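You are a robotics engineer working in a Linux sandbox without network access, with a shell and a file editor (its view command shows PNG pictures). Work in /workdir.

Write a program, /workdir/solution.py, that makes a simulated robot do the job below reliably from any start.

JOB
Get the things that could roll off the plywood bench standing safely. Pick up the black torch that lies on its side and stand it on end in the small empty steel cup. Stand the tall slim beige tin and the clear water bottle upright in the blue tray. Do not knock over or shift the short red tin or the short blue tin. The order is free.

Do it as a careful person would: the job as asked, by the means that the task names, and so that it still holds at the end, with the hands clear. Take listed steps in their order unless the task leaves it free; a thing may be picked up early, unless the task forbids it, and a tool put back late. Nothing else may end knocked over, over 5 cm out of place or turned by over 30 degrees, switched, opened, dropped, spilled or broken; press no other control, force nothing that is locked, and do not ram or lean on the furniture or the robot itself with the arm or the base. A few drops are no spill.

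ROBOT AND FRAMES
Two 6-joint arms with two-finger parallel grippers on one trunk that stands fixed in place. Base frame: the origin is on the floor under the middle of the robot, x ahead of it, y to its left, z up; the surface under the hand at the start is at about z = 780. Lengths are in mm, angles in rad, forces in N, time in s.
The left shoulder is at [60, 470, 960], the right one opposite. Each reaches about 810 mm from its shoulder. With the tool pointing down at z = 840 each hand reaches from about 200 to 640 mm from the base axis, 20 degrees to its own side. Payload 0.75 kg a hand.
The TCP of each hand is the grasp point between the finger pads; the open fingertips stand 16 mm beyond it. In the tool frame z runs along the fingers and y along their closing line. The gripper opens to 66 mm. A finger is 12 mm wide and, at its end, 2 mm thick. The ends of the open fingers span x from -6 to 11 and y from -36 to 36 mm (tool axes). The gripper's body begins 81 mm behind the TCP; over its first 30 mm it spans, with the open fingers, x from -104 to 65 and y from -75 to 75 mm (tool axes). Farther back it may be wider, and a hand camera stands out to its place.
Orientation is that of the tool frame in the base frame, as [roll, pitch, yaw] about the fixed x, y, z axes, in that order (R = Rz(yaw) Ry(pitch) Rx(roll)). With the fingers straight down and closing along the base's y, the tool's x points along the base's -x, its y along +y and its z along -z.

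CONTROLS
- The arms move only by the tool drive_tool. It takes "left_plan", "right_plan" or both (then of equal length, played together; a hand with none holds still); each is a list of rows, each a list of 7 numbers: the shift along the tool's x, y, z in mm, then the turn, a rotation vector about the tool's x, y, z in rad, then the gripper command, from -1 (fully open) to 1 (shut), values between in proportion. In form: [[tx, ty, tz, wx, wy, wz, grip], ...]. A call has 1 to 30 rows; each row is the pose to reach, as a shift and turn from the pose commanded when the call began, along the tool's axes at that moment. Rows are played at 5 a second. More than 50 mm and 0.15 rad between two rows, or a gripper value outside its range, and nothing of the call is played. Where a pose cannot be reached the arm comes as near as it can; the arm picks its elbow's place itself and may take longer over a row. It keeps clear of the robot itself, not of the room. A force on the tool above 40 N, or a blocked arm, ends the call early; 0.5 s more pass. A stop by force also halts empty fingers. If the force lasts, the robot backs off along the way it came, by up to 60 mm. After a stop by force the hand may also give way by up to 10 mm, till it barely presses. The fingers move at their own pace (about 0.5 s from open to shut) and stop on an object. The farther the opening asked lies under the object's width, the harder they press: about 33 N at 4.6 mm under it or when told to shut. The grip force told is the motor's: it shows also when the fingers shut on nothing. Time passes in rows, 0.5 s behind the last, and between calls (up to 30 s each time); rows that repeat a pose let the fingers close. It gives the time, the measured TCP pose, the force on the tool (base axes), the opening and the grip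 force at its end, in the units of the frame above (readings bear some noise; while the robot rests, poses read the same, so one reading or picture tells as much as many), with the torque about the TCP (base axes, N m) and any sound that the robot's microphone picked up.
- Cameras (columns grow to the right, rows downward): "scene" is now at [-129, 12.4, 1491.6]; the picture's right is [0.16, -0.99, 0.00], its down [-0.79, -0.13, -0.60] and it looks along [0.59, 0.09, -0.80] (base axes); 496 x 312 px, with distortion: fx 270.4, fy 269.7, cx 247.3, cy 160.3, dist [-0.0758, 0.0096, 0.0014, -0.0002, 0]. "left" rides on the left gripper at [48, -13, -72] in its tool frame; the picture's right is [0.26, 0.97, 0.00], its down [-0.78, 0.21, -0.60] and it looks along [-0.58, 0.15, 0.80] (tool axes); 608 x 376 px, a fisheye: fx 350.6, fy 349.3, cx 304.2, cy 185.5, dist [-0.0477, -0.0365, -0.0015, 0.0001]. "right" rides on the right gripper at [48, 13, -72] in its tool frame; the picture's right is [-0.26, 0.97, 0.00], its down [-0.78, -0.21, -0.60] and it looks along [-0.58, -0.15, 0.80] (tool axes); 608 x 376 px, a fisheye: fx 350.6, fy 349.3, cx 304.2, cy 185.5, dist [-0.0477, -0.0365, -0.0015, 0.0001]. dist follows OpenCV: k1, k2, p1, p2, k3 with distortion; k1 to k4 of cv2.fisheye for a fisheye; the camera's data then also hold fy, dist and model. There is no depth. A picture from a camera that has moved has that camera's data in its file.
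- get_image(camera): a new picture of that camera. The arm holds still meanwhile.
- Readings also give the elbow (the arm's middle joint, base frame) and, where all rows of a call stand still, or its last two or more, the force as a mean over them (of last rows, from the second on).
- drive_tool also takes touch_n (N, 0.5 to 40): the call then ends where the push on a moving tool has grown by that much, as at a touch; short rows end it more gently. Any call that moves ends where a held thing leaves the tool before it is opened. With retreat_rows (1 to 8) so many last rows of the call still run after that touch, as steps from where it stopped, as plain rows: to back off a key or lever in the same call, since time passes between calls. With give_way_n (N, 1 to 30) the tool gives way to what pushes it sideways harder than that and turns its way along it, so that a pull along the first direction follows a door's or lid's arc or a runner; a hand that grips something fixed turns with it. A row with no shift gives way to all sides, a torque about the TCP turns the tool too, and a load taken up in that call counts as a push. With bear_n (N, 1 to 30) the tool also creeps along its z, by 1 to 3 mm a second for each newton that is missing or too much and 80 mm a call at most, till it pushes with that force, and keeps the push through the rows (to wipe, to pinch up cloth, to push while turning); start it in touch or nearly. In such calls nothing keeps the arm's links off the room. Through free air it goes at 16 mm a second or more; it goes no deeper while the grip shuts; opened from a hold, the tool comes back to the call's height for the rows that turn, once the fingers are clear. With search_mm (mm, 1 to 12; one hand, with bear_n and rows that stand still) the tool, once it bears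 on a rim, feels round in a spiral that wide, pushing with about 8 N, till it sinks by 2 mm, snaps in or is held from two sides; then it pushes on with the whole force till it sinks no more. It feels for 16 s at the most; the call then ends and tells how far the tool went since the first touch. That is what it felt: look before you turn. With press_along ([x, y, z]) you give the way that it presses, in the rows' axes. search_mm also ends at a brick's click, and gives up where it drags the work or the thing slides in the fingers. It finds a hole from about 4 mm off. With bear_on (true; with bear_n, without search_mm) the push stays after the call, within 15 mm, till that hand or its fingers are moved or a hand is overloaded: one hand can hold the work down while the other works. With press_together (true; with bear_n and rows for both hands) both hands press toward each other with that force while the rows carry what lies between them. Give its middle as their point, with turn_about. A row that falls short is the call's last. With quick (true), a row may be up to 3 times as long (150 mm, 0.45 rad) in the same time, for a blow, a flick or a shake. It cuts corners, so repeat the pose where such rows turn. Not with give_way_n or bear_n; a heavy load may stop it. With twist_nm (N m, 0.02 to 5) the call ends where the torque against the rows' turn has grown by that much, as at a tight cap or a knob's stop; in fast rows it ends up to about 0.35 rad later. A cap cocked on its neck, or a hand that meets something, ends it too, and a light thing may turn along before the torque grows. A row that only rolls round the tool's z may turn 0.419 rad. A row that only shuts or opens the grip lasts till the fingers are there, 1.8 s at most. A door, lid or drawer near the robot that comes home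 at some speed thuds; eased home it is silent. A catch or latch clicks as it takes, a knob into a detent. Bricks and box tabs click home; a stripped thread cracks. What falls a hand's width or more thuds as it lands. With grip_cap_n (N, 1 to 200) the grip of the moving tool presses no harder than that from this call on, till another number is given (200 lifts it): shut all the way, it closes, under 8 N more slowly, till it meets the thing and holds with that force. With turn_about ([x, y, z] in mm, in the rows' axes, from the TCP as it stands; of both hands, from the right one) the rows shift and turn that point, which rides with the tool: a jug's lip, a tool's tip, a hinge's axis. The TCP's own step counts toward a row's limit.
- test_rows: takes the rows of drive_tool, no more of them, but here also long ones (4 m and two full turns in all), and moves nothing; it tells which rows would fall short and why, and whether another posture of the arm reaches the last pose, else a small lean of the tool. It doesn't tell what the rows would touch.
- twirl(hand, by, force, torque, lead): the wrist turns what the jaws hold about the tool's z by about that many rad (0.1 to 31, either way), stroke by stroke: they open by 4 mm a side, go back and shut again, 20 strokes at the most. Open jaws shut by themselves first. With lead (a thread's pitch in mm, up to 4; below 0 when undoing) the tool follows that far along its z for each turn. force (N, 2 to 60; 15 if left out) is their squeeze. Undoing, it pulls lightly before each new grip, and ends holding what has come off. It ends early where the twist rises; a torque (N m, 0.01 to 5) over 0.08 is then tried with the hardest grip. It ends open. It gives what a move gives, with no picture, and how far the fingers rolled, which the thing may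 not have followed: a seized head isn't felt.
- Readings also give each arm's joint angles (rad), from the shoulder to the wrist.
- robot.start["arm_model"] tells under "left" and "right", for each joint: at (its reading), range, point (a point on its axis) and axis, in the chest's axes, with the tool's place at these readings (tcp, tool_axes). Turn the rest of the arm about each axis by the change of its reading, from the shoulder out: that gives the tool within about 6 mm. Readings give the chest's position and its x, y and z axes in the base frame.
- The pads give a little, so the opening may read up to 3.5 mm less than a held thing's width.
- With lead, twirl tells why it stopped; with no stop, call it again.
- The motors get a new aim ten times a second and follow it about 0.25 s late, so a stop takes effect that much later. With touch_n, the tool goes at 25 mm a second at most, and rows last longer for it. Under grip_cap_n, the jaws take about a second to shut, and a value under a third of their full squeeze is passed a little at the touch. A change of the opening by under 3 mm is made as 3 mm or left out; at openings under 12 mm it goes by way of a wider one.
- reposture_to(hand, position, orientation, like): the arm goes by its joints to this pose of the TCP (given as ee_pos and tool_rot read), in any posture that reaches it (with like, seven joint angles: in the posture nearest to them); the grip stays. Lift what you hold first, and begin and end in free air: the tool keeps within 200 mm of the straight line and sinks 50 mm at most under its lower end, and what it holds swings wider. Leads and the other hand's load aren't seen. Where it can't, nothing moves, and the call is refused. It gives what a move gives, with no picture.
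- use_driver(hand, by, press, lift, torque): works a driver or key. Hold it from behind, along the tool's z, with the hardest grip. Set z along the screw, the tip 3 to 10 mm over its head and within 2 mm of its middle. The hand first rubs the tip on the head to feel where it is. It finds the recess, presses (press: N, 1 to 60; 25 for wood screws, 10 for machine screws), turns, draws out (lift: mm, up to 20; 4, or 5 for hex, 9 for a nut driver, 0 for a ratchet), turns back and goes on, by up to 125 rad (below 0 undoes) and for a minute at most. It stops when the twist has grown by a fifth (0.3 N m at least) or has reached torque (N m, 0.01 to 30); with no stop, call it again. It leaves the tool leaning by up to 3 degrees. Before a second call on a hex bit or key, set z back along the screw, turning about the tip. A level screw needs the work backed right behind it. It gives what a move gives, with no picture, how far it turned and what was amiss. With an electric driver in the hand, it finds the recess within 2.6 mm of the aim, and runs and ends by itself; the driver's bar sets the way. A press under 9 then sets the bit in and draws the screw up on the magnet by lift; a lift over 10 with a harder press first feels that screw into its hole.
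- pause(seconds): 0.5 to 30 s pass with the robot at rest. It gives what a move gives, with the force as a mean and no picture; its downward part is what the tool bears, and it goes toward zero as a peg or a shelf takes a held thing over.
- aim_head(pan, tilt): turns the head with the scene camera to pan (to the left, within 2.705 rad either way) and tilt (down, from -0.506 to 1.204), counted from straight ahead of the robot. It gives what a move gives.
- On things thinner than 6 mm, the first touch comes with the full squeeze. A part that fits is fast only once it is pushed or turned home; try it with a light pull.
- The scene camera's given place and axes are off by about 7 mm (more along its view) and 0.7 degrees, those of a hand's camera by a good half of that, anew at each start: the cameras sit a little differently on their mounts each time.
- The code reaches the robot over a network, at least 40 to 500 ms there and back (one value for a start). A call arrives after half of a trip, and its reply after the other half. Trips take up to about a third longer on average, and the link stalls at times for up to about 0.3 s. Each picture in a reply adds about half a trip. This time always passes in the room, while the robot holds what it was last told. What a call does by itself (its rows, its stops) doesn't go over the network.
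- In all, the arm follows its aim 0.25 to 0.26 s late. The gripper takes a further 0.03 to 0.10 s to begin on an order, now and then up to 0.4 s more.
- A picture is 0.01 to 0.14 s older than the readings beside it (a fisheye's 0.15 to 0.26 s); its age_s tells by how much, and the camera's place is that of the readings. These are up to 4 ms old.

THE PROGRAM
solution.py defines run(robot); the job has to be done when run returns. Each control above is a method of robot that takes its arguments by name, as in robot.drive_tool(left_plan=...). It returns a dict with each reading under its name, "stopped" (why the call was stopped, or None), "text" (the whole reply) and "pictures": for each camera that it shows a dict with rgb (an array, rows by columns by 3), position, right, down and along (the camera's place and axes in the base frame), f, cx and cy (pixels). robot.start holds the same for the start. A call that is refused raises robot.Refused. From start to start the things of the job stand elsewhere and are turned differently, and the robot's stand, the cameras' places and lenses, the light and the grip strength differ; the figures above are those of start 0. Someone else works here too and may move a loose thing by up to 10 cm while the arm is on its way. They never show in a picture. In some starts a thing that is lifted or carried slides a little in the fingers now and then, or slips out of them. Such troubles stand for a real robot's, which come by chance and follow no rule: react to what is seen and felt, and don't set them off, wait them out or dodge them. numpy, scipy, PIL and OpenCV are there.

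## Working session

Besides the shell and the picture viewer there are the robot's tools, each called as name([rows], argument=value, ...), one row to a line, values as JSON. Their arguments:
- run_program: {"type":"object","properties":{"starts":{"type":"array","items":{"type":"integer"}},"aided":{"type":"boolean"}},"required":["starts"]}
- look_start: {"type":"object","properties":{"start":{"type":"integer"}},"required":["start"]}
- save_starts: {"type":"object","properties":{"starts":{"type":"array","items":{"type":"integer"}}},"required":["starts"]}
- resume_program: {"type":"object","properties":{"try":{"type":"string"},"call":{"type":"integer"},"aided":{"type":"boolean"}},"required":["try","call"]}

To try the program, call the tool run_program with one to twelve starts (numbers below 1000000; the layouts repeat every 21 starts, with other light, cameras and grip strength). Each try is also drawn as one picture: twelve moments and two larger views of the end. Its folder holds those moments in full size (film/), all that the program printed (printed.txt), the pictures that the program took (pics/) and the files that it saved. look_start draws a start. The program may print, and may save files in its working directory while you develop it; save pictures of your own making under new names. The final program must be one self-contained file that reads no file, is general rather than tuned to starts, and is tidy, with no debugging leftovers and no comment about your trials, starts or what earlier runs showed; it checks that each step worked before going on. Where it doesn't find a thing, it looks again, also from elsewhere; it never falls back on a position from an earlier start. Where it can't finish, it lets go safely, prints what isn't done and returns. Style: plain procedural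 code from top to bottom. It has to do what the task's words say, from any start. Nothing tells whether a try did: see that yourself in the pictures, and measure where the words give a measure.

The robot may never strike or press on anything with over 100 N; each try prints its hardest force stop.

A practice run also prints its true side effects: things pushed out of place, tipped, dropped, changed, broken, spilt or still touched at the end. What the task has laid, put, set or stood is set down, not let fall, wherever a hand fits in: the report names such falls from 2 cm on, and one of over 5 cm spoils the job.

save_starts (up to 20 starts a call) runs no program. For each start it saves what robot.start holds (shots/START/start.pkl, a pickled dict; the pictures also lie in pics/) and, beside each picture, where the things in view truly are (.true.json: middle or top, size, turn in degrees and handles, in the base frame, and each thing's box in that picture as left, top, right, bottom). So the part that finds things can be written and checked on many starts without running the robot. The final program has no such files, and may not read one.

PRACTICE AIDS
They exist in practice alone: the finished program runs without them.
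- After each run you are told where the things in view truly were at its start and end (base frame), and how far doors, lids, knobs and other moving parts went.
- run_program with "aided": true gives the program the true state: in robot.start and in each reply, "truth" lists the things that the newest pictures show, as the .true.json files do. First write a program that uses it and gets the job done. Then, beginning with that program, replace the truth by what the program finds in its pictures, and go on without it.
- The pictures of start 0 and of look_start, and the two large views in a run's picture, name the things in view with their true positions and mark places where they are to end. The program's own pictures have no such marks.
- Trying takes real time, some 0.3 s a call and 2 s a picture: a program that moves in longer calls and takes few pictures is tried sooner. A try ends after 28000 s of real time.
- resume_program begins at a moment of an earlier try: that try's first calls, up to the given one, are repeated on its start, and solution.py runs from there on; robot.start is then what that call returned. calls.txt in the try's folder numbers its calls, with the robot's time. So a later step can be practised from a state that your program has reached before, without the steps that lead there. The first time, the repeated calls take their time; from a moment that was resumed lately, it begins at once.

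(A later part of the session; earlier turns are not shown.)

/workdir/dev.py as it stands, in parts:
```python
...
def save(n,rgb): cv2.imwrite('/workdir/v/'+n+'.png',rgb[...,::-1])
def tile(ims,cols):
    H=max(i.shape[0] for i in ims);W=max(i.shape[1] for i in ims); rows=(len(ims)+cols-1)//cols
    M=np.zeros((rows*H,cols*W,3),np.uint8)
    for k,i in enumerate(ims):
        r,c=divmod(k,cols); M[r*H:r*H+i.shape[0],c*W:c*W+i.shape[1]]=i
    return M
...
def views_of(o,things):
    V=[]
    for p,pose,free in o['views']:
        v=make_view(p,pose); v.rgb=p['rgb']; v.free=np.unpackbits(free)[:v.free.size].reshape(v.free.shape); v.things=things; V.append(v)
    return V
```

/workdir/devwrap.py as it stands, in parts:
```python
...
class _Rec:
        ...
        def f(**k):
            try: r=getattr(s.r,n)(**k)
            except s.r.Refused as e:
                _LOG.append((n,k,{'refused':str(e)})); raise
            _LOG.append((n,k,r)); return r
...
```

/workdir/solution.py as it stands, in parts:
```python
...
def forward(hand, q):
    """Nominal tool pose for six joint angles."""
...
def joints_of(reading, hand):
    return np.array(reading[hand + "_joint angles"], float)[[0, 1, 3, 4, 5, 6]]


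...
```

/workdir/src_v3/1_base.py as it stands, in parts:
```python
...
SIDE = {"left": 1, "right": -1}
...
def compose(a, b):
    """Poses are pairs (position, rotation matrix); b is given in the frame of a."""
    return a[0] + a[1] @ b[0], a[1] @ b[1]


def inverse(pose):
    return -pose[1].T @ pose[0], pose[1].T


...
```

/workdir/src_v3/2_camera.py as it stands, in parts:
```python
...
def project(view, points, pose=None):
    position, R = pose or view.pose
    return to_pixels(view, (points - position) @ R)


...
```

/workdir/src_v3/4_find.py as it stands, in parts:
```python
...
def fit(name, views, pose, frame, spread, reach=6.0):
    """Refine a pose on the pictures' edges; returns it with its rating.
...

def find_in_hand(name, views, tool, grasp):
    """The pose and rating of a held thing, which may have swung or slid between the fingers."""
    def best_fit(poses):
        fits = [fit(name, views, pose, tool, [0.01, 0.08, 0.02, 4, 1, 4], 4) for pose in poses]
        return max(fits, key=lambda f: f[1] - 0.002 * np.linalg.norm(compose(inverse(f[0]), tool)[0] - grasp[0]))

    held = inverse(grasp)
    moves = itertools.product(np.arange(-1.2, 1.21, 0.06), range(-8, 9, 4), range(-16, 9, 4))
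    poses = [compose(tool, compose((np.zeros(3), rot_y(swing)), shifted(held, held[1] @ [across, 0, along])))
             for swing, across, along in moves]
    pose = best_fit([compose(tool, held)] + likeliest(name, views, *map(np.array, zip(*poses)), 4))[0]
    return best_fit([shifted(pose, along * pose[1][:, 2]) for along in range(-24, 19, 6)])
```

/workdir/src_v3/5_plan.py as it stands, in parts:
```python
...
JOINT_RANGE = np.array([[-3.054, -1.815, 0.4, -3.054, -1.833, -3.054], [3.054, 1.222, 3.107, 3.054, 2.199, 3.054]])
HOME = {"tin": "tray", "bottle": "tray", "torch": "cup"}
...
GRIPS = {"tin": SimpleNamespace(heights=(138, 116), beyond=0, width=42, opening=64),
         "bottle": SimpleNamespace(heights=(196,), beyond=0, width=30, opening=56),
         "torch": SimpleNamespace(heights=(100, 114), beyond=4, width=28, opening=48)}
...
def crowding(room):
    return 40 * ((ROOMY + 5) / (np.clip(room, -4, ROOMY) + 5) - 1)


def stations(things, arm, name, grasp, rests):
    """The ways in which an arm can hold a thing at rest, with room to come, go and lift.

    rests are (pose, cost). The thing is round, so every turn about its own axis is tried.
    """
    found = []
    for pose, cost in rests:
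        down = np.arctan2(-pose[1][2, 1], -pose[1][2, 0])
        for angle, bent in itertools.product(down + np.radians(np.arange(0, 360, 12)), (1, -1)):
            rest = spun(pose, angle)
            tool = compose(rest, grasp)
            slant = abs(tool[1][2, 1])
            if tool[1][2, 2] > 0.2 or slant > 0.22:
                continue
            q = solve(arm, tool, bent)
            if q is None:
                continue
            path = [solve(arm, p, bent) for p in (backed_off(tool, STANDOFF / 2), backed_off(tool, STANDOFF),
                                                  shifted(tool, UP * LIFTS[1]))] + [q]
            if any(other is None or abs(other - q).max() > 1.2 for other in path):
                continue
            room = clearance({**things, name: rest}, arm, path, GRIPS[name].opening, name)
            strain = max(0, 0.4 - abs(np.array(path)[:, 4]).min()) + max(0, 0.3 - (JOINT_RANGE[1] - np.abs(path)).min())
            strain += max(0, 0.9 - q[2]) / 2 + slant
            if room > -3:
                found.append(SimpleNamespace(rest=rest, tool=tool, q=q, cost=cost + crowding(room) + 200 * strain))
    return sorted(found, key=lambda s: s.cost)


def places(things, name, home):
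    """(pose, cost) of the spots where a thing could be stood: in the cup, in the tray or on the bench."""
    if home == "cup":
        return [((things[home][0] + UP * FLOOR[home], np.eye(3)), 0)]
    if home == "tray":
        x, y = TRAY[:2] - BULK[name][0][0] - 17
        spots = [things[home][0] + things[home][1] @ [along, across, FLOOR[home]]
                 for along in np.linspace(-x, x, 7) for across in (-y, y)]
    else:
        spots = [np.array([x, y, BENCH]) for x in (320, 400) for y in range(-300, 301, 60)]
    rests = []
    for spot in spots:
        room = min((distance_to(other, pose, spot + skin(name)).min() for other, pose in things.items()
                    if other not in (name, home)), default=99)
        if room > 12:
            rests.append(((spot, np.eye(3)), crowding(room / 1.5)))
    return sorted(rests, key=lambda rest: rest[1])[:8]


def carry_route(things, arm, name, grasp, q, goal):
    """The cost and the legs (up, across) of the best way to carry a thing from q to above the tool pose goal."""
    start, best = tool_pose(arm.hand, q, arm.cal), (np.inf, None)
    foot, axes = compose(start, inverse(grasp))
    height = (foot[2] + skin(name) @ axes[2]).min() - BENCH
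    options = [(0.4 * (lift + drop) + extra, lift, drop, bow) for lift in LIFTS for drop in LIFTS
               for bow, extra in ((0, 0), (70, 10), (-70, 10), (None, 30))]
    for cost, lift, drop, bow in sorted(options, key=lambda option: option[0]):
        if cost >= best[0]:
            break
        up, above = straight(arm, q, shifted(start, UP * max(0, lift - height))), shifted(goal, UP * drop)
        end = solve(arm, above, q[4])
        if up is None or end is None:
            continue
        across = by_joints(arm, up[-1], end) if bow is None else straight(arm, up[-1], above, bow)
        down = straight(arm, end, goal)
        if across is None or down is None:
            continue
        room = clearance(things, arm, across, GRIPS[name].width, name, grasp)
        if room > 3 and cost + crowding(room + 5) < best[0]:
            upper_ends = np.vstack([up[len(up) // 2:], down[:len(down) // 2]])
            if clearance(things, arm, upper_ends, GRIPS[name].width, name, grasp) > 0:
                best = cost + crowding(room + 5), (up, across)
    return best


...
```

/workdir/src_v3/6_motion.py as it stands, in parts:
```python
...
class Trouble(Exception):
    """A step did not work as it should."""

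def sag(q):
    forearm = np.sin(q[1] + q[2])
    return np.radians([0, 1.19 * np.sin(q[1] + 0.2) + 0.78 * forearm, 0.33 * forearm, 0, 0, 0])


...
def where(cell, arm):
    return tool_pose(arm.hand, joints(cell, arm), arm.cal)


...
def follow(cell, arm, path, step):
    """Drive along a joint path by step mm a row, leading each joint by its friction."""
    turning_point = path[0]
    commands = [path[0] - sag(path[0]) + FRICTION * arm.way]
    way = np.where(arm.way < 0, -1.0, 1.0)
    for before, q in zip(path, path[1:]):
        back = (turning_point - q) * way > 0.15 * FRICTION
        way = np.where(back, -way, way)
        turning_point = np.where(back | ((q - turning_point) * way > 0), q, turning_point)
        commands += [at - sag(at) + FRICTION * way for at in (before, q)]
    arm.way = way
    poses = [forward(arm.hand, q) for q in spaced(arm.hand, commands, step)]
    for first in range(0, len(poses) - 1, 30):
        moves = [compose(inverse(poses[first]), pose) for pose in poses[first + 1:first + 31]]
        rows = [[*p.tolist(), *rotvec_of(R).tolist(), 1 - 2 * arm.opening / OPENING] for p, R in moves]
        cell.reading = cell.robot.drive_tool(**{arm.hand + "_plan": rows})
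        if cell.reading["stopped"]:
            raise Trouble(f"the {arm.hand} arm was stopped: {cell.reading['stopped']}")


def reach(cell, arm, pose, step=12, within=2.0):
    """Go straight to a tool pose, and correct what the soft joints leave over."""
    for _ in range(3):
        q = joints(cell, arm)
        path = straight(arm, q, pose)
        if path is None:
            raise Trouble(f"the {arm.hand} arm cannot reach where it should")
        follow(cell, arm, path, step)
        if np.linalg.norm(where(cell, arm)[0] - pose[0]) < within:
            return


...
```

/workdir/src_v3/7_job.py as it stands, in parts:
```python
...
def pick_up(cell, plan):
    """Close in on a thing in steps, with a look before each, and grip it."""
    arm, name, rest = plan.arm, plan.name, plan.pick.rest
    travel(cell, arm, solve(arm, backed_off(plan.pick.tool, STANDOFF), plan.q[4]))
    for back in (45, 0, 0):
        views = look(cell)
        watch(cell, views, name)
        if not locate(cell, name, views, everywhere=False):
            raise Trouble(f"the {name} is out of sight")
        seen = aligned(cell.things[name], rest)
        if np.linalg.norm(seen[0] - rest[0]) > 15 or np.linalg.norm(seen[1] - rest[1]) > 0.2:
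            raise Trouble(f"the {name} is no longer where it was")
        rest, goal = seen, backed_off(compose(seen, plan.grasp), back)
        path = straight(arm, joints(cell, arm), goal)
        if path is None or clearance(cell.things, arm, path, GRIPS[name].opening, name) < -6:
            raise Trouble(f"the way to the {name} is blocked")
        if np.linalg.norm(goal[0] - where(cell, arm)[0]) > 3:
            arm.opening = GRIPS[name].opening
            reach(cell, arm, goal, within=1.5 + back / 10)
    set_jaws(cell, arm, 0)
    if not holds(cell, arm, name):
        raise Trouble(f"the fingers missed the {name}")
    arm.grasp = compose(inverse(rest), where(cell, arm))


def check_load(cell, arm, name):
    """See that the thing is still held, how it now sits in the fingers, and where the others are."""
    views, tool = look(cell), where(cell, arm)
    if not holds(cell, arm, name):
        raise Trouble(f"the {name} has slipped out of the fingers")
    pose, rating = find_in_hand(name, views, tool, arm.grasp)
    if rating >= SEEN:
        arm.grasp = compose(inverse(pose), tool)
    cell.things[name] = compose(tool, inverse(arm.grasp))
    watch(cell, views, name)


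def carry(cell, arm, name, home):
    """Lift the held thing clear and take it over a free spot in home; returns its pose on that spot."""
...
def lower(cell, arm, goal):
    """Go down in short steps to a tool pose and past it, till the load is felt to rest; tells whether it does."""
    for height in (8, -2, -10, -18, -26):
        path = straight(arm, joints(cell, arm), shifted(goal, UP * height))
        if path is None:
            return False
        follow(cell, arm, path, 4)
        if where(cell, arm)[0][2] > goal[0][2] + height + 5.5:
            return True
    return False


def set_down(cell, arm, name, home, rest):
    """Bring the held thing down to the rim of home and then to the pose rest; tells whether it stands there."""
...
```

View /workdir/v/a.png

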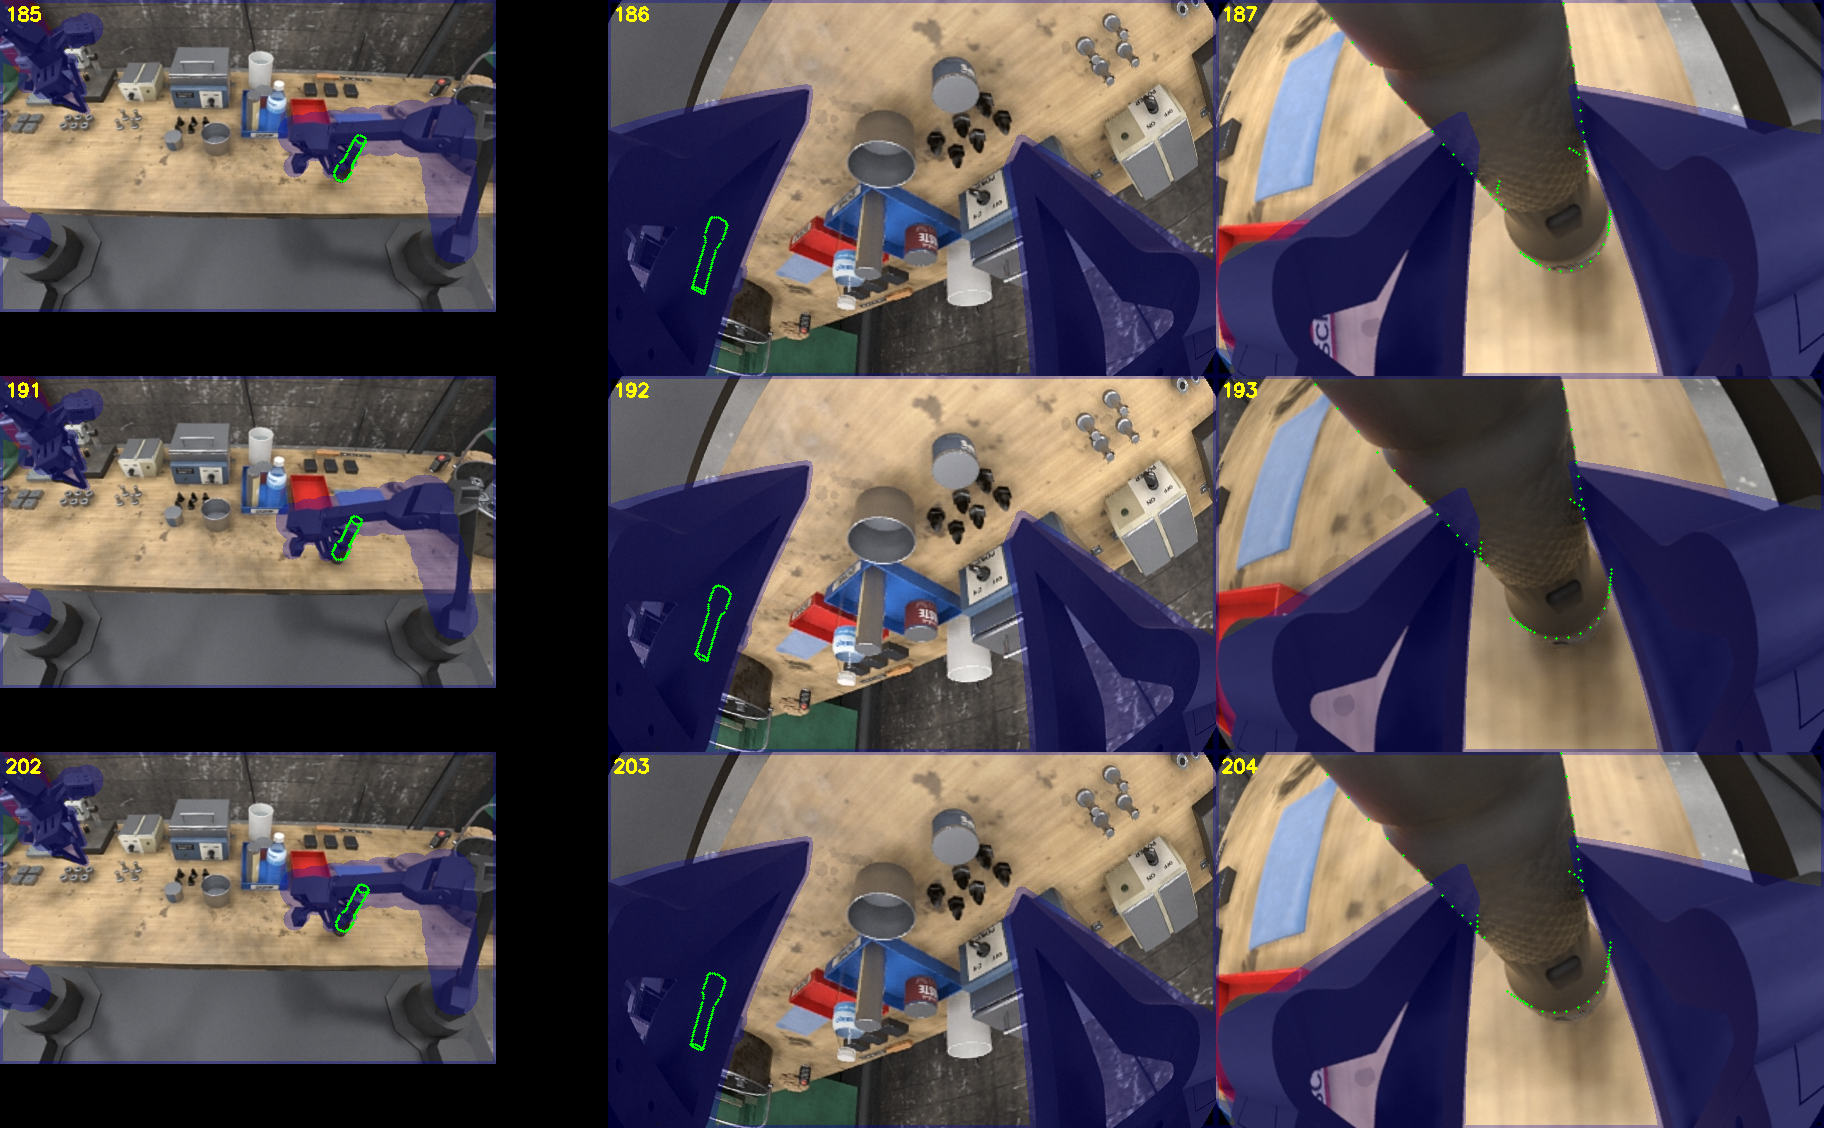

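```bash
cd /workdir; cat > t13.py <<'EOF'
import glob,pickle,sys,numpy as np
exec(open('solution.py').read().split('# ================= DEV')[0])
np.set_printoptions(suppress=True,linewidth=170,precision=1)
rows=[]
for d in sorted(glob.glob('runs/00[678]_*')):
    log=pickle.load(open(d+'/log.pkl','rb')); T={}; prev=None; hist=[]
    for i,(n,k,r) in enumerate(log):
        for t in r.get('truth') or []: T[t['name']]=t
        if n in('drive_tool','reposture_to') and 'refused' not in r:
            h=k.get('hand') or ('left' if 'left_plan' in k else 'right')
            q=joints_of(r,h); rows.append([*q,*r[h+'_force'],r[h+'_ee_pos'][2]])
            w=r[h+'_gripper_width']
            if r[h+'_grip_force']>5 and w>10:
                p,R=forward(h,q)
                nm=min(['torch','flux tin','water bottle'],key=lambda a:np.linalg.norm(np.array(T[a]['centre'])-p))
                hist.append((nm[:2],int(np.linalg.norm(np.array(T[nm]['centre'])-p))))
    s=''; last=None
    for a,b in hist:
        if a!=last: s+=' | '+a; last=a
        s+=' %d'%b
    print(d[5:],s)
    del log
rows=np.array(rows); np.save('v/forces.npy',rows)
F=np.linalg.norm(rows[:,6:9],axis=1)
for lo in np.arange(0.6,2.1,0.1):
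    m=(rows[:,2]>=lo)&(rows[:,2]<lo+0.1)
    if m.any(): print('%.1f'%lo,m.sum(),np.percentile(F[m],[50,90,100]), 'x sin', np.percentile(F[m]*np.sin(rows[m,2]-0.197),[90,100]))
EOF
OMP_NUM_THREADS=1 python3 t13.py
```

```text
006_start0  | fl 59 60 60 60 61 60 | wa 92 92 89 91 90 | to 28 32 32 38 39
007_start11  | wa 96 97 99 97 97 | fl 57 57 58 58 56 56 56 | to 25 28 27 24 23 24 25
007_start14  | wa 102 103 102 101 100 101 | fl 58 58 58 59 58 58 58 | to 23 22 15 16 18 18
007_start19  | wa 88 87 87 90 88 | fl 52 53 53 52 52 54 | to 25 26 25 40 40 41 42
007_start2  | fl 59 61 60 60 60 60 60 60 60 60 60 62 60 | wa 93 92 89 89 90 | to 26 26 25 31 30 30 31 30 20 31 30 29 29 27 31 33
007_start20  | fl 48 49 49 49 50 49 | wa 90 91 91 91 91 90 91 | to 27 27 33 32 32 31 32 32 33 31 31 32 31 32
007_start6  | fl 47 48 48 48 48 | wa 97 100 99 100 98 97 | to 33 34 34 32 37 36 37 38 38
008_start1  | fl 49 49 49 51 50 51 51 51 52 51 51 | wa 96 96 93 94 94 93 93 93 94 | to 14 15 14 14 12 13 15 15 16 16 16
008_start10  | wa 87 87 89 89 89 89 88 89 | fl 63 64 62 60 60 61 60 61 60 61 60 | to 12 12 22 22 22 22 23 23 23 22
008_start12  | fl 55 55 55 60 58 58 57 58 57 | wa 94 93 88 88 89 89 88 88 | to 22 21 22 17 15 16 16 16 17 17 18 17
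008_start3  | fl 58 58 57 56 56 56 57 57 57 57 | wa 92 94 97 97 97 96 94 96 | to 14 16 22 22 22 23 23 23
008_start5  | fl 80 79 77 77 76 77 77 78 78 78 79 | wa 71 69 74 75 76 76 76 | to 30 32 36 40 43 45 44 45 45 47
008_start7  | fl 50 50 50 49 49 49 49 50 | wa 100 98 98 97 98 99 99 100 | to 19 20 35 35 35 34 35 35
008_start9  | wa 95 93 90 91 91 91 92 92 92 | fl 55 55 55 52 53 53 52 52 | to 14 14 14 23 16 16 16 16 15 16 15 16 16 15 14 8 11 11 11 11 27 55 55 65 64 65 65 64 64 64 64 64
0.6 2 [35.6 36.7 36.9] x sin [16.7 17. ]
0.7 10 [26.4 33.4 34. ] x sin [18.1 18.8]
0.8 56 [10.9 30.8 36.3] x sin [18.4 22.8]
0.9 75 [ 9.7 26.3 29.4] x sin [18.5 21.1]
1.0 117 [14.4 26.2 28.2] x sin [19.4 21.1]
1.1 59 [10.6 23.  26.8] x sin [18.9 21.8]
1.2 119 [17.4 22.9 26.7] x sin [19.7 23.8]
1.3 54 [10.7 21.  26. ] x sin [19.3 23.9]
1.4 50 [14.2 20.6 22.9] x sin [19.5 21.6]
1.5 99 [17.7 19.7 21.7] x sin [19.1 21.1]
1.6 86 [15.9 18.4 21. ] x sin [18.3 20.8]
1.7 189 [13.5 15.9 19.2] x sin [15.8 19.2]
1.8 63 [ 7.6 19.4 37.7] x sin [19.4 37.7]
1.9 16 [ 9.1 17.2 19.7] x sin [16.9 19.5]
2.0 27 [ 9.8 15.4 17.4] x sin [14.8 16.8]
```

```bash
cd /workdir
for f in dev.py t3.py t6.py t7.py t8.py t11.py; do echo "### $f"; cat $f; done; ls -la runs/00[678]*/looks.pkl; df -h /workdir | tail -1; free -m
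```

```text
### dev.py
import glob,pickle,json,time,sys,os
for f in sorted(glob.glob('/workdir/src/*.py')): exec(compile(open(f).read(),f,'exec'))
np.set_printoptions(suppress=True,linewidth=170,precision=2)
def start(s): return pickle.load(open(f'/workdir/shots/{s}/start.pkl','rb'))
def truth(s):
    T={}
    for cc in ['scene','left','right']:
        for t in json.load(open(f'/workdir/shots/{s%21}/pics/000_{cc}.true.json'))['things']: T[t['name']]=t
    return T
def save(n,rgb): cv2.imwrite('/workdir/v/'+n+'.png',rgb[...,::-1])
def tile(ims,cols):
    H=max(i.shape[0] for i in ims);W=max(i.shape[1] for i in ims); rows=(len(ims)+cols-1)//cols
    M=np.zeros((rows*H,cols*W,3),np.uint8)
    for k,i in enumerate(ims):
        r,c=divmod(k,cols); M[r*H:r*H+i.shape[0],c*W:c*W+i.shape[1]]=i
    return M
def nominal_mounts(d):
    return {h:compose(inverse((np.array(d[h+'_ee_pos']),Rotation.from_euler('xyz',d[h+'_tool_rot']).as_matrix())),given_pose(d['pictures'][h])) for h in SIDE}
def load_run(d):
    s=int(d.split('start')[1]); log=pickle.load(open(d+'/log.pkl','rb')); out=[]
    for n,k,r in log:
        if 'left_ee_pos' in r: last=r
        for c,p in r['pictures'].items():
            v=make_view(p,given_pose(p)); v.rgb=p['rgb']; out.append((c,None if c=='scene' else joints_of(last,c),v))
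    return s,out
NAMES={'torch':'torch','tin':'flux tin','bottle':'water bottle','cup':'counting cup','tray':'blue tray','blue tin':'tips tin','red tin':'paste tin'}
def draw(im,view,name,pose,k=1,col=(0,255,0)):
    eye,px=in_camera(view,pose[0][None],pose[1][None]); P,D,S=outline(name,eye,5)
    for u,v in px(P)[S]:
        if abs(u)<2000 and abs(v)<2000: cv2.circle(im,(int((u+.5)*k),int((v+.5)*k)),1,col,-1)
DNAMES={'torch':'torch','tin':'flux tin','bottle':'water bottle','cup':'counting cup','tray':'blue tray','blue tin':'tips tin','red tin':'paste tin'}
def views_of(o,things):
    V=[]
    for p,pose,free in o['views']:
        v=make_view(p,pose); v.rgb=p['rgb']; v.free=np.unpackbits(free)[:v.free.size].reshape(v.free.shape); v.things=things; V.append(v)
    return V
### t3.py
from dev import *
def things_of(s):
    T=truth(s); th={}
    for n,m in NAMES.items():
        c=np.array(T[m]['centre'],float); yaw=np.radians(T[m]['yaw'])
        if n=='torch':
            th[n]=compose((np.r_[c[:2],BENCH],rot_z(yaw+np.pi)),(np.array([-83.5,0,24.2]),rot_y(np.radians(93.3))))
        elif n=='tray': th[n]=(np.r_[c[:2],BENCH],rot_z(yaw+np.pi/2))
        else: th[n]=(np.r_[c[:2],BENCH+3*(n=='red tin')],np.eye(3))
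    return th
arms={h:SimpleNamespace(hand=h,cal=np.zeros(18)) for h in SIDE}
def desc(th,p):
    R=p.grasp[1]; r=carry_route(th,p.arm,p.name,p.grasp,p.pick.q,p.put.tool)
    return '%s %s b%d%s c%.0f(%.0f+%.0f+%.0f) up%d dn%d at%s'%(p.name,p.arm.hand[0],np.degrees(np.arccos(-R[2,2])).round(),'^' if R[2,0]>0 else 'v',p.cost,p.pick.cost,p.put.cost,r[0],tool_pose(p.arm.hand,r[1][0][-1],p.arm.cal)[0][2]-p.pick.tool[0][2],tool_pose(p.arm.hand,r[1][1][-1],p.arm.cal)[0][2]-p.put.tool[0][2],(p.put.rest[0]-th[HOME[p.name]][0])[:2].round())
def sequence(th):
    out=[]
    for group in (['tin','bottle'],['torch']):
        while group:
            ps=[p for p in (plan_transfer(th,arms,n,HOME[n]) for n in group) if p]
            if not ps: out.append('NONE '+str(group)); break
            p=min(ps,key=lambda p:p.cost); out.append(desc(th,p)); th[p.name]=p.put.rest; group.remove(p.name)
    return out
if __name__=='__main__':
    for s in map(int,sys.argv[1:]):
        t=time.time(); print(s,' | '.join(sequence(things_of(s))),'%.0fs'%(time.time()-t),flush=True)
### t6.py
"""light dataset of looks: looks.pkl = list of dict(call, views=[(picture,pose,free)], T, after, tools)"""
from replay import *
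import dev
for d in sys.argv[1:]:
    log=pickle.load(open(d+'/log.pkl','rb')); G={}
    exec(compile(open(d+'/solution.py').read().split('# ================= DEV')[0],'sol','exec'),G)
    rob=Fake(log); out=[]; lk=G['look']; T={}; k=[0]; C=[]
    def look(cell,*a,**kw):
        if out: out[-1]['after']=dict(cell.things)
        V=lk(cell,*a,**kw); C[:]=[cell]
        for i in range(k[0],rob.i+1):
            for t in log[i][2].get('truth',[]): T[t['name']]=np.array(t['centre'])
        k[0]=rob.i; n=len(V)
        out.append(dict(call=rob.i,by=sys._getframe(1).f_code.co_name,T=dict(T),before=dict(cell.things),tools={h:G['where'](cell,a) for h,a in cell.arms.items()},grasps={h:a.grasp for h,a in cell.arms.items()},
            views=[(list(log[rob.i-n+1+j][2]['pictures'].values())[0],v.pose,np.packbits(v.free)) for j,v in enumerate(V)]))
        return V
    G['look']=look; G['print']=lambda *a,**k:None
    try: G['run'](rob)
    except End as e: print(d,e)
    out[-1]['after']=dict(C[0].things)
    pickle.dump(out,open(d+'/looks.pkl','wb'))
### t7.py
from dev import *
import random
for d in sys.argv[1:]:
    rows=[]
    for o in pickle.load(open(d+'/looks.pkl','rb')):
        th=o['after']; V=views_of(o,th)
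        for n,p in th.items():
            if np.linalg.norm((middle(n,p)-o['T'][DNAMES[n]])[:2])>12: continue
            p2,r=fit_resting(n,V,p); cnt=rate(n,V,p)[1]; riv=(np.nan,0)
            if r<0.42 or random.random()<.05:
                F=[]; fr=fit_resting
                def spy(*a,**k): F.append(fr(*a,**k)); return F[-1]
                import dev; dev.fit_resting=spy
                find(n,V,np.repeat(middle(n,p)[:2],2)+[-130,130,-130,130],[0] if lean(p)<45 else [LYING[n]]); dev.fit_resting=fr
                riv=max([(q,rate(n,V,pp)[1]) for pp,q in F if np.linalg.norm(pp[0]-p[0])>20],default=(0,0))
            rows.append((d[5:],o['call'],o['by'],n,r,cnt,*riv,np.linalg.norm(p2[0]-p[0])))
    pickle.dump(rows,open(d+'/stats.pkl','wb'))
### t8.py
import glob,pickle,numpy as np,sys
R=[r for f in glob.glob('runs/%s*/stats.pkl'%sys.argv[1]) for r in pickle.load(open(f,'rb'))]
for n in ['tray','cup','blue tin','red tin','bottle','tin','torch']:
    for by in ['survey','pick_up','check_load']:
        A=np.array([r[4:] for r in R if r[3]==n and r[2]==by])
        big=A[A[:,1]>40]
        print('%-9s%-11s n=%d'%(n,by,len(A)),'few',(A[:,1]<=40).sum(),'rating pct',np.percentile(big[:,0],[0,5,50]).round(2),'cnt',np.percentile(A[:,1],[0,10,50]).round(),'rival max %.2f'%np.nanmax(np.r_[A[:,2],0]),'shift %.1f'%big[:,4].max())
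print([(r[0][4:],r[1],r[3],round(float(r[4]),2),r[5],round(float(r[6]),2),r[7]) for r in R if r[6]>r[4]-0.03])
### t11.py
from dev import *
rng=np.random.default_rng(0)
for d in sys.argv[1:]:
    L=pickle.load(open(d+'/looks.pkl','rb')); out={}
    off=np.median([middle(n,o['after'][n])-o['T'][DNAMES[n]] for o in L if o['by']=='survey' for n in ('tin','cup','blue tin')],0)
    for o in L:
        if o['by']!='check_load': continue
        n,h=min(itertools.product(HOME,SIDE),key=lambda a:np.linalg.norm(o['after'][a[0]][0]+o['after'][a[0]][1][:,2]*GRIPS[a[0]].heights[0]-o['tools'][a[1]][0]))
        V=views_of(o,o['after']); tool=o['tools'][h]; pose=o['after'][n]; Tc=o['T'][DNAMES[n]]+off+(2*UP if n=='bottle' else 0)
        pose=shifted(pose,pose[1][:,2]*((Tc-middle(n,pose))@pose[1][:,2])); res=[]
        for sl,sw in ((0,0),(14,0.15)):
            held=compose(inverse(tool),pose); held=compose((np.zeros(3),rot_y(sw*rng.choice([-1,1]))),shifted(held,held[1][:,2]*sl))
            p,r=find_in_hand(n,V,tool,inverse(held)); e=middle(n,p)-Tc
            res.append((e@p[1][:,2],np.linalg.norm(e),np.degrees(np.arccos(min(1,p[1][:,2]@pose[1][:,2]))),r))
        out.setdefault(n,[]).append(res)
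    for n,A in out.items():
        A=np.array(A); print(d[9:],n,'ax',A[:,0,0].round().astype(int),'pert',A[:,1,0].round().astype(int),'ang',A[:,:,2].max(0).round(1),'rat %.2f'%A[:,0,3].min())
-rw-r--r-- 1 agent agent 45983524 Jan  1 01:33 runs/007_start11/looks.pkl
-rw-r--r-- 1 agent agent 47899430 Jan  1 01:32 runs/007_start14/looks.pkl
-rw-r--r-- 1 agent agent 42151403 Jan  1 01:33 runs/007_start19/looks.pkl
-rw-r--r-- 1 agent agent 70889817 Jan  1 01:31 runs/007_start2/looks.pkl
-rw-r--r-- 1 agent agent 51731093 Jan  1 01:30 runs/007_start20/looks.pkl
-rw-r--r-- 1 agent agent 44066524 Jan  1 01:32 runs/007_start6/looks.pkl
/dev/vda        252G  4.3G   77G   6% /
               total        used        free      shared  buff/cache   available
Mem:            3984         325        2859          13        1022        3659
Swap:              0           0           0
```

```bash
cd /workdir; export OMP_NUM_THREADS=1; (python3 t6.py runs/008_start{1,3,5,9} > v/t6a.txt 2>&1 &) ; python3 t6.py runs/008_start{7,10,12} > v/t6b.txt 2>&1; sleep 60; cat v/t6?.txt; ls runs/008*/looks.pkl
cat > t14.py <<'EOF'
from dev import *
ims=[]
for d in sorted(glob.glob('runs/00[78]*/looks.pkl')):
    L=pickle.load(open(d,'rb')); S=[]
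    for o in L:
        if o['by']!='check_load': continue
        n,h=min(itertools.product(HOME,SIDE),key=lambda a:np.linalg.norm(o['after'][a[0]][0]+o['after'][a[0]][1][:,2]*GRIPS[a[0]].heights[0]-o['tools'][a[1]][0]))
        if n=='torch': S.append((o,h))
    o,h=S[-2]; v=views_of(o,o['after'])[1+(h=='right')]
    c=project(v,(o['after']['torch'][0]+o['after']['torch'][1][:,2]*30)[None])[0].astype(int)
    im=np.pad(v.rgb,((100,100),(100,100),(0,0)))[c[1]+20:c[1]+180,c[0]+20:c[0]+180]
    im=cv2.resize(im,None,fx=2,fy=2,interpolation=cv2.INTER_CUBIC); cv2.putText(im,d[5:-10],(5,15),0,.5,(255,255,0),1); ims.append(im)
save('a',tile(ims,5))
EOF
python3 t14.py
```

```text
runs/008_start1/looks.pkl
runs/008_start10/looks.pkl
runs/008_start12/looks.pkl
runs/008_start3/looks.pkl
runs/008_start5/looks.pkl
runs/008_start7/looks.pklTraceback (most recent call last):
  File "/workdir/t14.py", line 12, in <module>
    im=cv2.resize(im,None,fx=2,fy=2,interpolation=cv2.INTER_CUBIC); cv2.putText(im,d[5:-10],(5,15),0,.5,(255,255,0),1); ims.append(im)
cv2.error: OpenCV(4.12.0) /io/opencv/modules/imgproc/src/resize.cpp:4208: error: (-215:Assertion failed) !ssize.empty() in function 'resize'
```

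```bash
cd /workdir; export OMP_NUM_THREADS=1; while pgrep -f t6.py >/dev/null; do sleep 5; done; sed -i 's/    im=np.pad(v.rgb/    c=np.clip(c,0,[607,375]); im=np.pad(v.rgb/' t14.py; python3 t14.py
```

```text
(no output)
```

View /workdir/v/a.png

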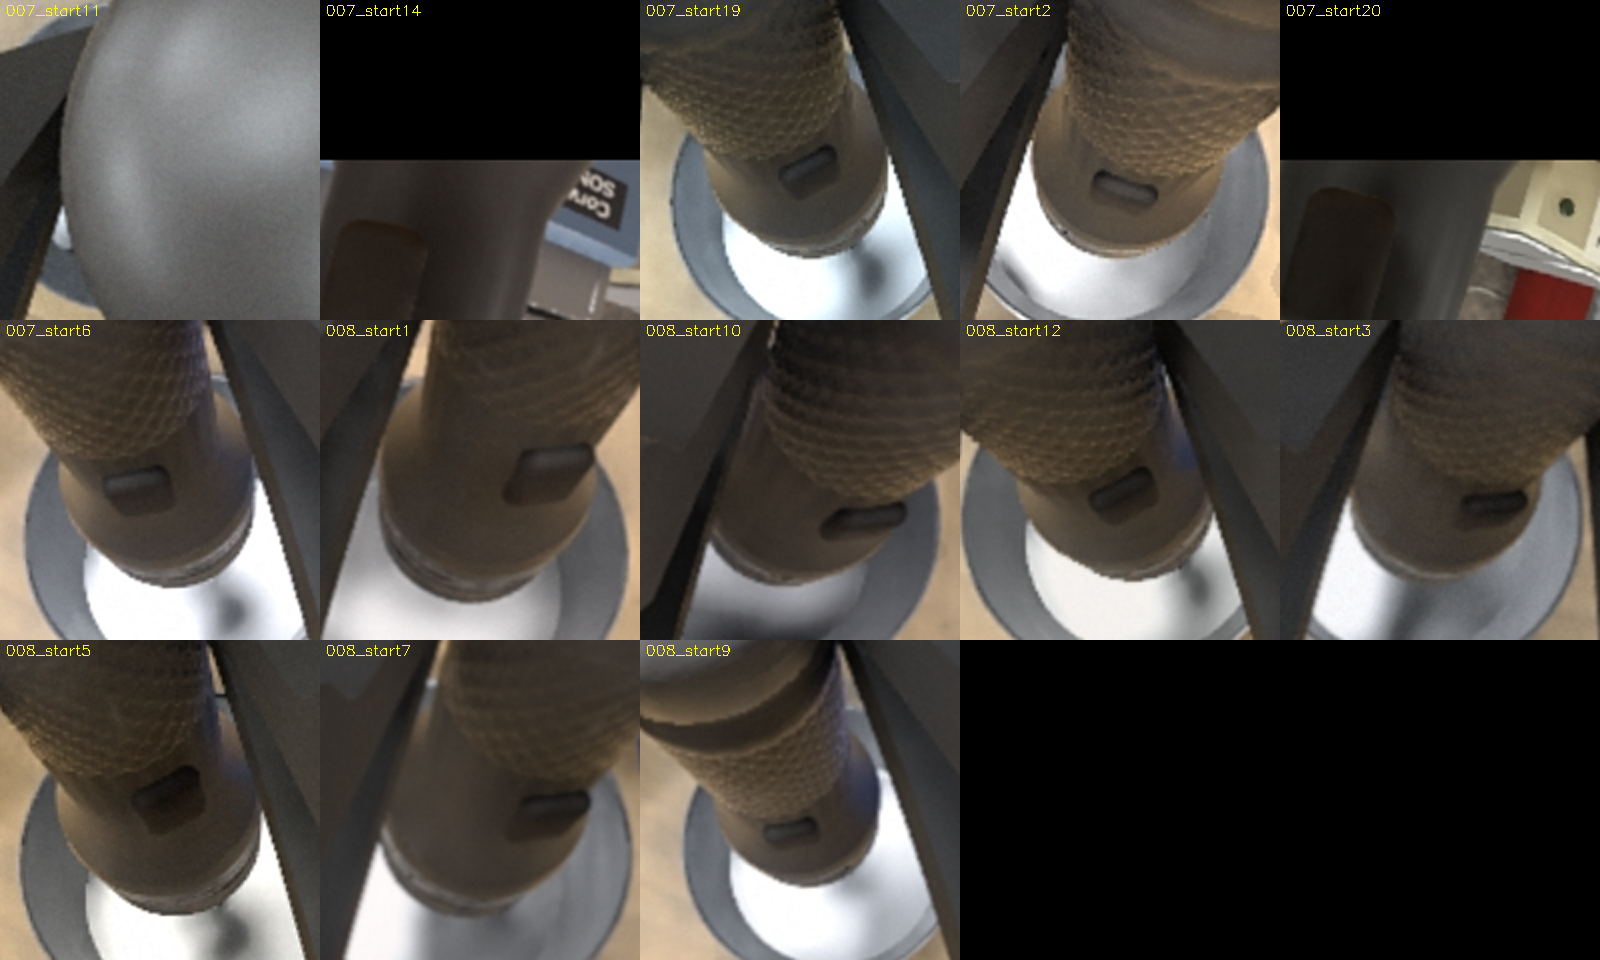

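```bash
cd /workdir; export OMP_NUM_THREADS=1; python3 - <<'EOF'
import re
def sub(f,a,b):
    t=open(f).read(); assert t.count(a)==1,(f,a,t.count(a)); open(f,'w').write(t.replace(a,b))
sub('src/4_find.py','''def find_in_hand(name, views, tool, grasp):
    """The pose and rating of a held thing, which may have swung or slid between the fingers."""
    def best_fit(poses):
        fits = [fit(name, views, pose, tool, [0.01, 0.08, 0.02, 4, 1, 4], 4) for pose in poses]
        return max(fits, key=lambda f: f[1] - 0.002 * np.linalg.norm(compose(inverse(f[0]), tool)[0] - grasp[0]))
''','''def find_in_hand(name, views, tool, grasp, gripped):
    """The pose and rating of a held thing, which may have swung or slid between the fingers.

    It was last seen in grasp, and first gripped at the point gripped. It slides down sooner than up.
    """
    def merit(found):
        slide = compose(inverse(found[0]), tool)[0] - gripped
        return found[1] - 0.002 * np.linalg.norm(slide) - 0.01 * max(0, -slide[2] - 3)

    def best_fit(poses):
        return max((fit(name, views, pose, tool, [0.01, 0.08, 0.02, 4, 1, 4], 4) for pose in poses), key=merit)
''')
sub('src/4_find.py','for along in range(-24, 19, 6)])','for along in range(-24, 13, 6)])')
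sub('src/7_job.py','''    arm.grasp = compose(inverse(rest), where(cell, arm))
''','''    arm.grasp = compose(inverse(rest), where(cell, arm))
    arm.gripped = arm.grasp[0]
''')
sub('src/7_job.py','find_in_hand(name, views, tool, arm.grasp)','find_in_hand(name, views, tool, arm.grasp, arm.gripped)')
sub('src/7_job.py','''    for height in (8, -2, -10, -18, -26):''','''    for height in np.arange(where(cell, arm)[0][2] - goal[0][2] - 14, -30, -8):''')
sub('src/5_plan.py','''def stations(''','''def strain(path):
    """Cost of nearing a joint's limit, a straight wrist or a straight elbow, where friction reads as force."""
    path = np.array(path)
    near_limit = max(0, 0.4 - abs(path[:, 4]).min()) + max(0, 0.3 - (JOINT_RANGE[1] - abs(path)).min())
    return 200 * near_limit + 2000 * max(0, 1.0 - path[:, 2].min()) ** 2


def stations(''')
sub('src/5_plan.py','''            strain = max(0, 0.4 - abs(np.array(path)[:, 4]).min()) + max(0, 0.3 - (JOINT_RANGE[1] - np.abs(path)).min())
            strain += max(0, 0.9 - q[2]) / 2 + slant
            if room > -3:
                found.append(SimpleNamespace(rest=rest, tool=tool, q=q, cost=cost + crowding(room) + 200 * strain))
''','''            if room > -3:
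                found.append(SimpleNamespace(rest=rest, tool=tool, q=q,
                                             cost=cost + crowding(room) + strain(path) + 200 * slant))
''')
sub('src/5_plan.py','''        if room > 3 and cost + crowding(room + 5) < best[0]:
''','''        cost += crowding(room + 5) + strain(across) / 2
        if room > 3 and cost < best[0]:
''')
sub('src/5_plan.py','best = cost + crowding(room + 5), (up, across)','best = cost, (up, across)')
sub('src/5_plan.py','rests.append(((spot, np.eye(3)), crowding(room / 1.5)))','rests.append(((spot, np.eye(3)), crowding(room / 1.5) + (home == "bench") * abs(spot[1]) / 8))')
sub('t3.py',"""(p.put.rest[0]-th[HOME[p.name]][0])[:2].round())""","""(p.put.rest[0]-th[HOME[p.name]][0])[:2].round())+' e%.2f'%np.vstack(r[1])[:,2].min()""")
t=open('t11.py').read().replace("p,r=find_in_hand(n,V,tool,inverse(held))","p,r=find_in_hand(n,V,tool,inverse(held),inverse(held)[0])"); open('t11.py','w').write(t)
EOF
(python3 t3.py 0 1 2 3 4 5 6 7 8 9 10 > v/p1.txt 2>&1 &); python3 t3.py 11 12 13 14 15 16 17 18 19 20 > v/p2.txt 2>&1; sleep 15; cat v/p1.txt v/p2.txt
```

```text
0 tin r b55^ c60(3+0+52) up65 dn65 at[-82. -47.] e1.19 | bottle r b65^ c107(7+20+62) up65 dn65 at[-71.  36.] e1.10 | torch l b45^ c158(31+3+96) up65 dn100 at[0. 0.] e1.44 9s
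1 tin r b55^ c59(3+0+52) up64 dn65 at[-82. -47.] e1.19 | bottle r b65^ c110(7+20+62) up65 dn65 at[-71.  36.] e1.10 | torch l b65^ c123(18+2+78) up65 dn130 at[0. 0.] e1.79 11s
2 tin r b55^ c57(3+0+52) up65 dn65 at[-82. -47.] e1.45 | bottle r b55^ c100(3+15+62) up65 dn65 at[-71.  36.] e1.18 | torch l b78v c214(99+9+88) up65 dn130 at[0. 0.] e1.05 10s
3 tin r b55^ c58(3+0+52) up65 dn65 at[-82. -47.] e1.42 | bottle r b65^ c115(7+20+71) up65 dn65 at[-71.  36.] e1.10 | torch l b65^ c117(7+2+83) up65 dn130 at[0. 0.] e1.66 10s
4 bottle r b55^ c67(3+0+52) up65 dn65 at[-70. -37.] e1.22 | tin l b65^ c112(7+15+80) up100 dn100 at[-83.  46.] e1.00 | torch l b78v c178(66+9+78) up65 dn130 at[0. 0.] e1.56 12s
5 tin r b55^ c61(3+0+52) up65 dn65 at[-87. -37.] e1.24 | bottle r b65^ c134(7+44+62) up65 dn65 at[-66.  44.] e1.05 | torch r b65^ c154(34+8+89) up65 dn130 at[0. 0.] e0.97 11s
6 tin r b55^ c58(3+0+52) up65 dn65 at[-82. -47.] e1.19 | bottle l b78^ c102(20+16+62) up65 dn65 at[-71.  36.] e1.05 | torch l b78v c212(99+9+78) up65 dn129 at[0. 0.] e1.28 12s
7 tin r b55^ c64(3+1+52) up65 dn65 at[-55. -47.] e1.06 | bottle r b65^ c93(7+13+56) up65 dn65 at[-71.  36.] e1.10 | torch l b55^ c115(7+2+79) up65 dn130 at[0. 0.] e1.51 10s
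8 bottle r b55^ c64(3+0+52) up65 dn65 at[-71. -36.] e1.27 | tin l b65^ c120(12+46+55) up65 dn65 at[-82.  47.] e1.14 | torch r b65^ c116(7+8+78) up65 dn129 at[0. 0.] e1.00 13s
9 bottle r b55^ c65(3+0+52) up65 dn65 at[-71. -36.] e1.25 | tin l b55^ c121(3+52+54) up64 dn65 at[-82.  47.] e0.96 | torch r b65^ c160(42+8+92) up65 dn129 at[0. 0.] e1.02 13s
10 bottle r b55^ c68(3+0+52) up64 dn65 at[-71. -36.] e1.20 | tin l b78v c193(60+43+78) up65 dn65 at[-82.  47.] e1.05 | torch l b55^ c114(10+2+78) up65 dn130 at[0. 0.] e1.25 12s
11 bottle r b55^ c65(3+0+52) up65 dn65 at[-71. -36.] e1.24 | tin l b65^ c115(7+46+55) up65 dn65 at[-82.  47.] e1.14 | torch l b65^ c158(57+2+78) up65 dn130 at[0. 0.] e1.19 14s
12 tin r b55^ c66(3+0+52) up65 dn65 at[-82. -47.] e1.19 | bottle r b65^ c108(7+20+62) up65 dn65 at[-71.  36.] e1.10 | torch l b55^ c105(4+2+78) up65 dn130 at[0. 0.] e1.13 11s
13 tin r b55^ c63(3+0+52) up64 dn65 at[-82. -47.] e1.08 | bottle r b65^ c100(7+20+58) up65 dn65 at[-71.  36.] e1.10 | torch l b78v c197(91+9+78) up65 dn130 at[0. 0.] e1.08 10s
14 bottle r b55^ c65(3+0+52) up65 dn65 at[-71. -36.] e1.39 | tin r b65^ c146(7+79+52) up65 dn65 at[-82.  47.] e1.05 | torch l b65^ c163(58+2+78) up65 dn130 at[0. 0.] e1.49 12s
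15 tin r b55^ c65(3+0+52) up65 dn65 at[-82. -47.] e1.19 | bottle l b78^ c103(20+16+61) up65 dn65 at[-71.  36.] e1.05 | torch l b55^ c113(3+6+81) up65 dn130 at[0. 0.] e1.72 12s
16 tin r b55^ c63(3+0+52) up65 dn65 at[-82. -47.] e1.19 | bottle r b65^ c108(7+20+67) up65 dn65 at[-71.  36.] e1.10 | torch r b65^ c124(18+2+81) up65 dn130 at[0. 0.] e0.97 11s
17 tin r b55^ c60(3+0+52) up65 dn65 at[-82. -47.] e1.35 | bottle r b65^ c96(7+20+53) up65 dn65 at[-71.  36.] e1.10 | torch r b65^ c132(18+8+88) up65 dn130 at[0. 0.] e1.04 12s
18 tin r b55^ c62(3+0+52) up65 dn65 at[-82. -47.] e1.35 | bottle r b65^ c121(7+20+80) up100 dn100 at[-71.  36.] e1.01 | torch l b55^ c108(3+2+78) up65 dn130 at[0. 0.] e1.23 14s
19 bottle r b55^ c63(3+0+52) up65 dn65 at[-71. -36.] e1.39 | tin l b78v c174(60+43+62) up65 dn65 at[-82.  47.] e1.05 | torch r b55^ c119(6+2+93) up65 dn129 at[0. 0.] e0.95 20s
20 tin r b55^ c63(3+0+52) up64 dn65 at[-82.  47.] e1.18 | bottle r b55^ c76(3+7+52) up65 dn65 at[-47. -36.] e1.17 | torch l b78v c185(74+9+79) up65 dn129 at[0. 0.] e1.28 9s
```

```bash
cd /workdir; export OMP_NUM_THREADS=1; cat > ed.py <<'EOF'
def sub(f,a,b):
    t=open(f).read(); assert t.count(a)==1,(f,a,t.count(a)); open(f,'w').write(t.replace(a,b))
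EOF
python3 - <<'EOF'
from ed import sub
sub('src/6_motion.py','''def sag(q):''','''class Stopped(Trouble):
    """The robot ended a move early."""


def sag(q):''')
sub('src/6_motion.py','''raise Trouble(f"the {arm.hand} arm was stopped''','''raise Stopped(f"the {arm.hand} arm was stopped''')
sub('src/7_job.py','''    for _ in range(3):
        if set_down(cell, arm, name, home, carry(cell, arm, name, home)):
            return
''','''    for _ in range(3):
        try:
            if set_down(cell, arm, name, home, carry(cell, arm, name, home)):
                return
        except Stopped as stop:
            print(f"Checking the load: {stop}.")
            check_load(cell, arm, name)
''')
EOF
python3 build.py; python3 t11.py runs/008_start9 runs/008_start10
```

```text
start9 bottle ax [1 1 0 0] pert [1 1 0 0] ang [0. 0.] rat 0.63
start9 tin ax [ 0 -2  2 -1] pert [ 0 -2  2 -1] ang [1.8 1.7] rat 0.71
start9 torch ax [ 1  3  2  4  2  3  2  2  2 -1 -4 -4] pert [ 1 18 19  5 16 16 16 15 13 -1 -4 -4] ang [8.2 1.1] rat 0.48
start10 bottle ax [-1 -1  0 -1] pert [-1 -1  0 -1] ang [0.4 0.4] rat 0.63
start10 tin ax [1 1 1 1] pert [2 1 2 1] ang [0.1 0.1] rat 0.68
start10 torch ax [-1  3  2 -5] pert [-1  3  2  5] ang [0.1 0.5] rat 0.54
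```

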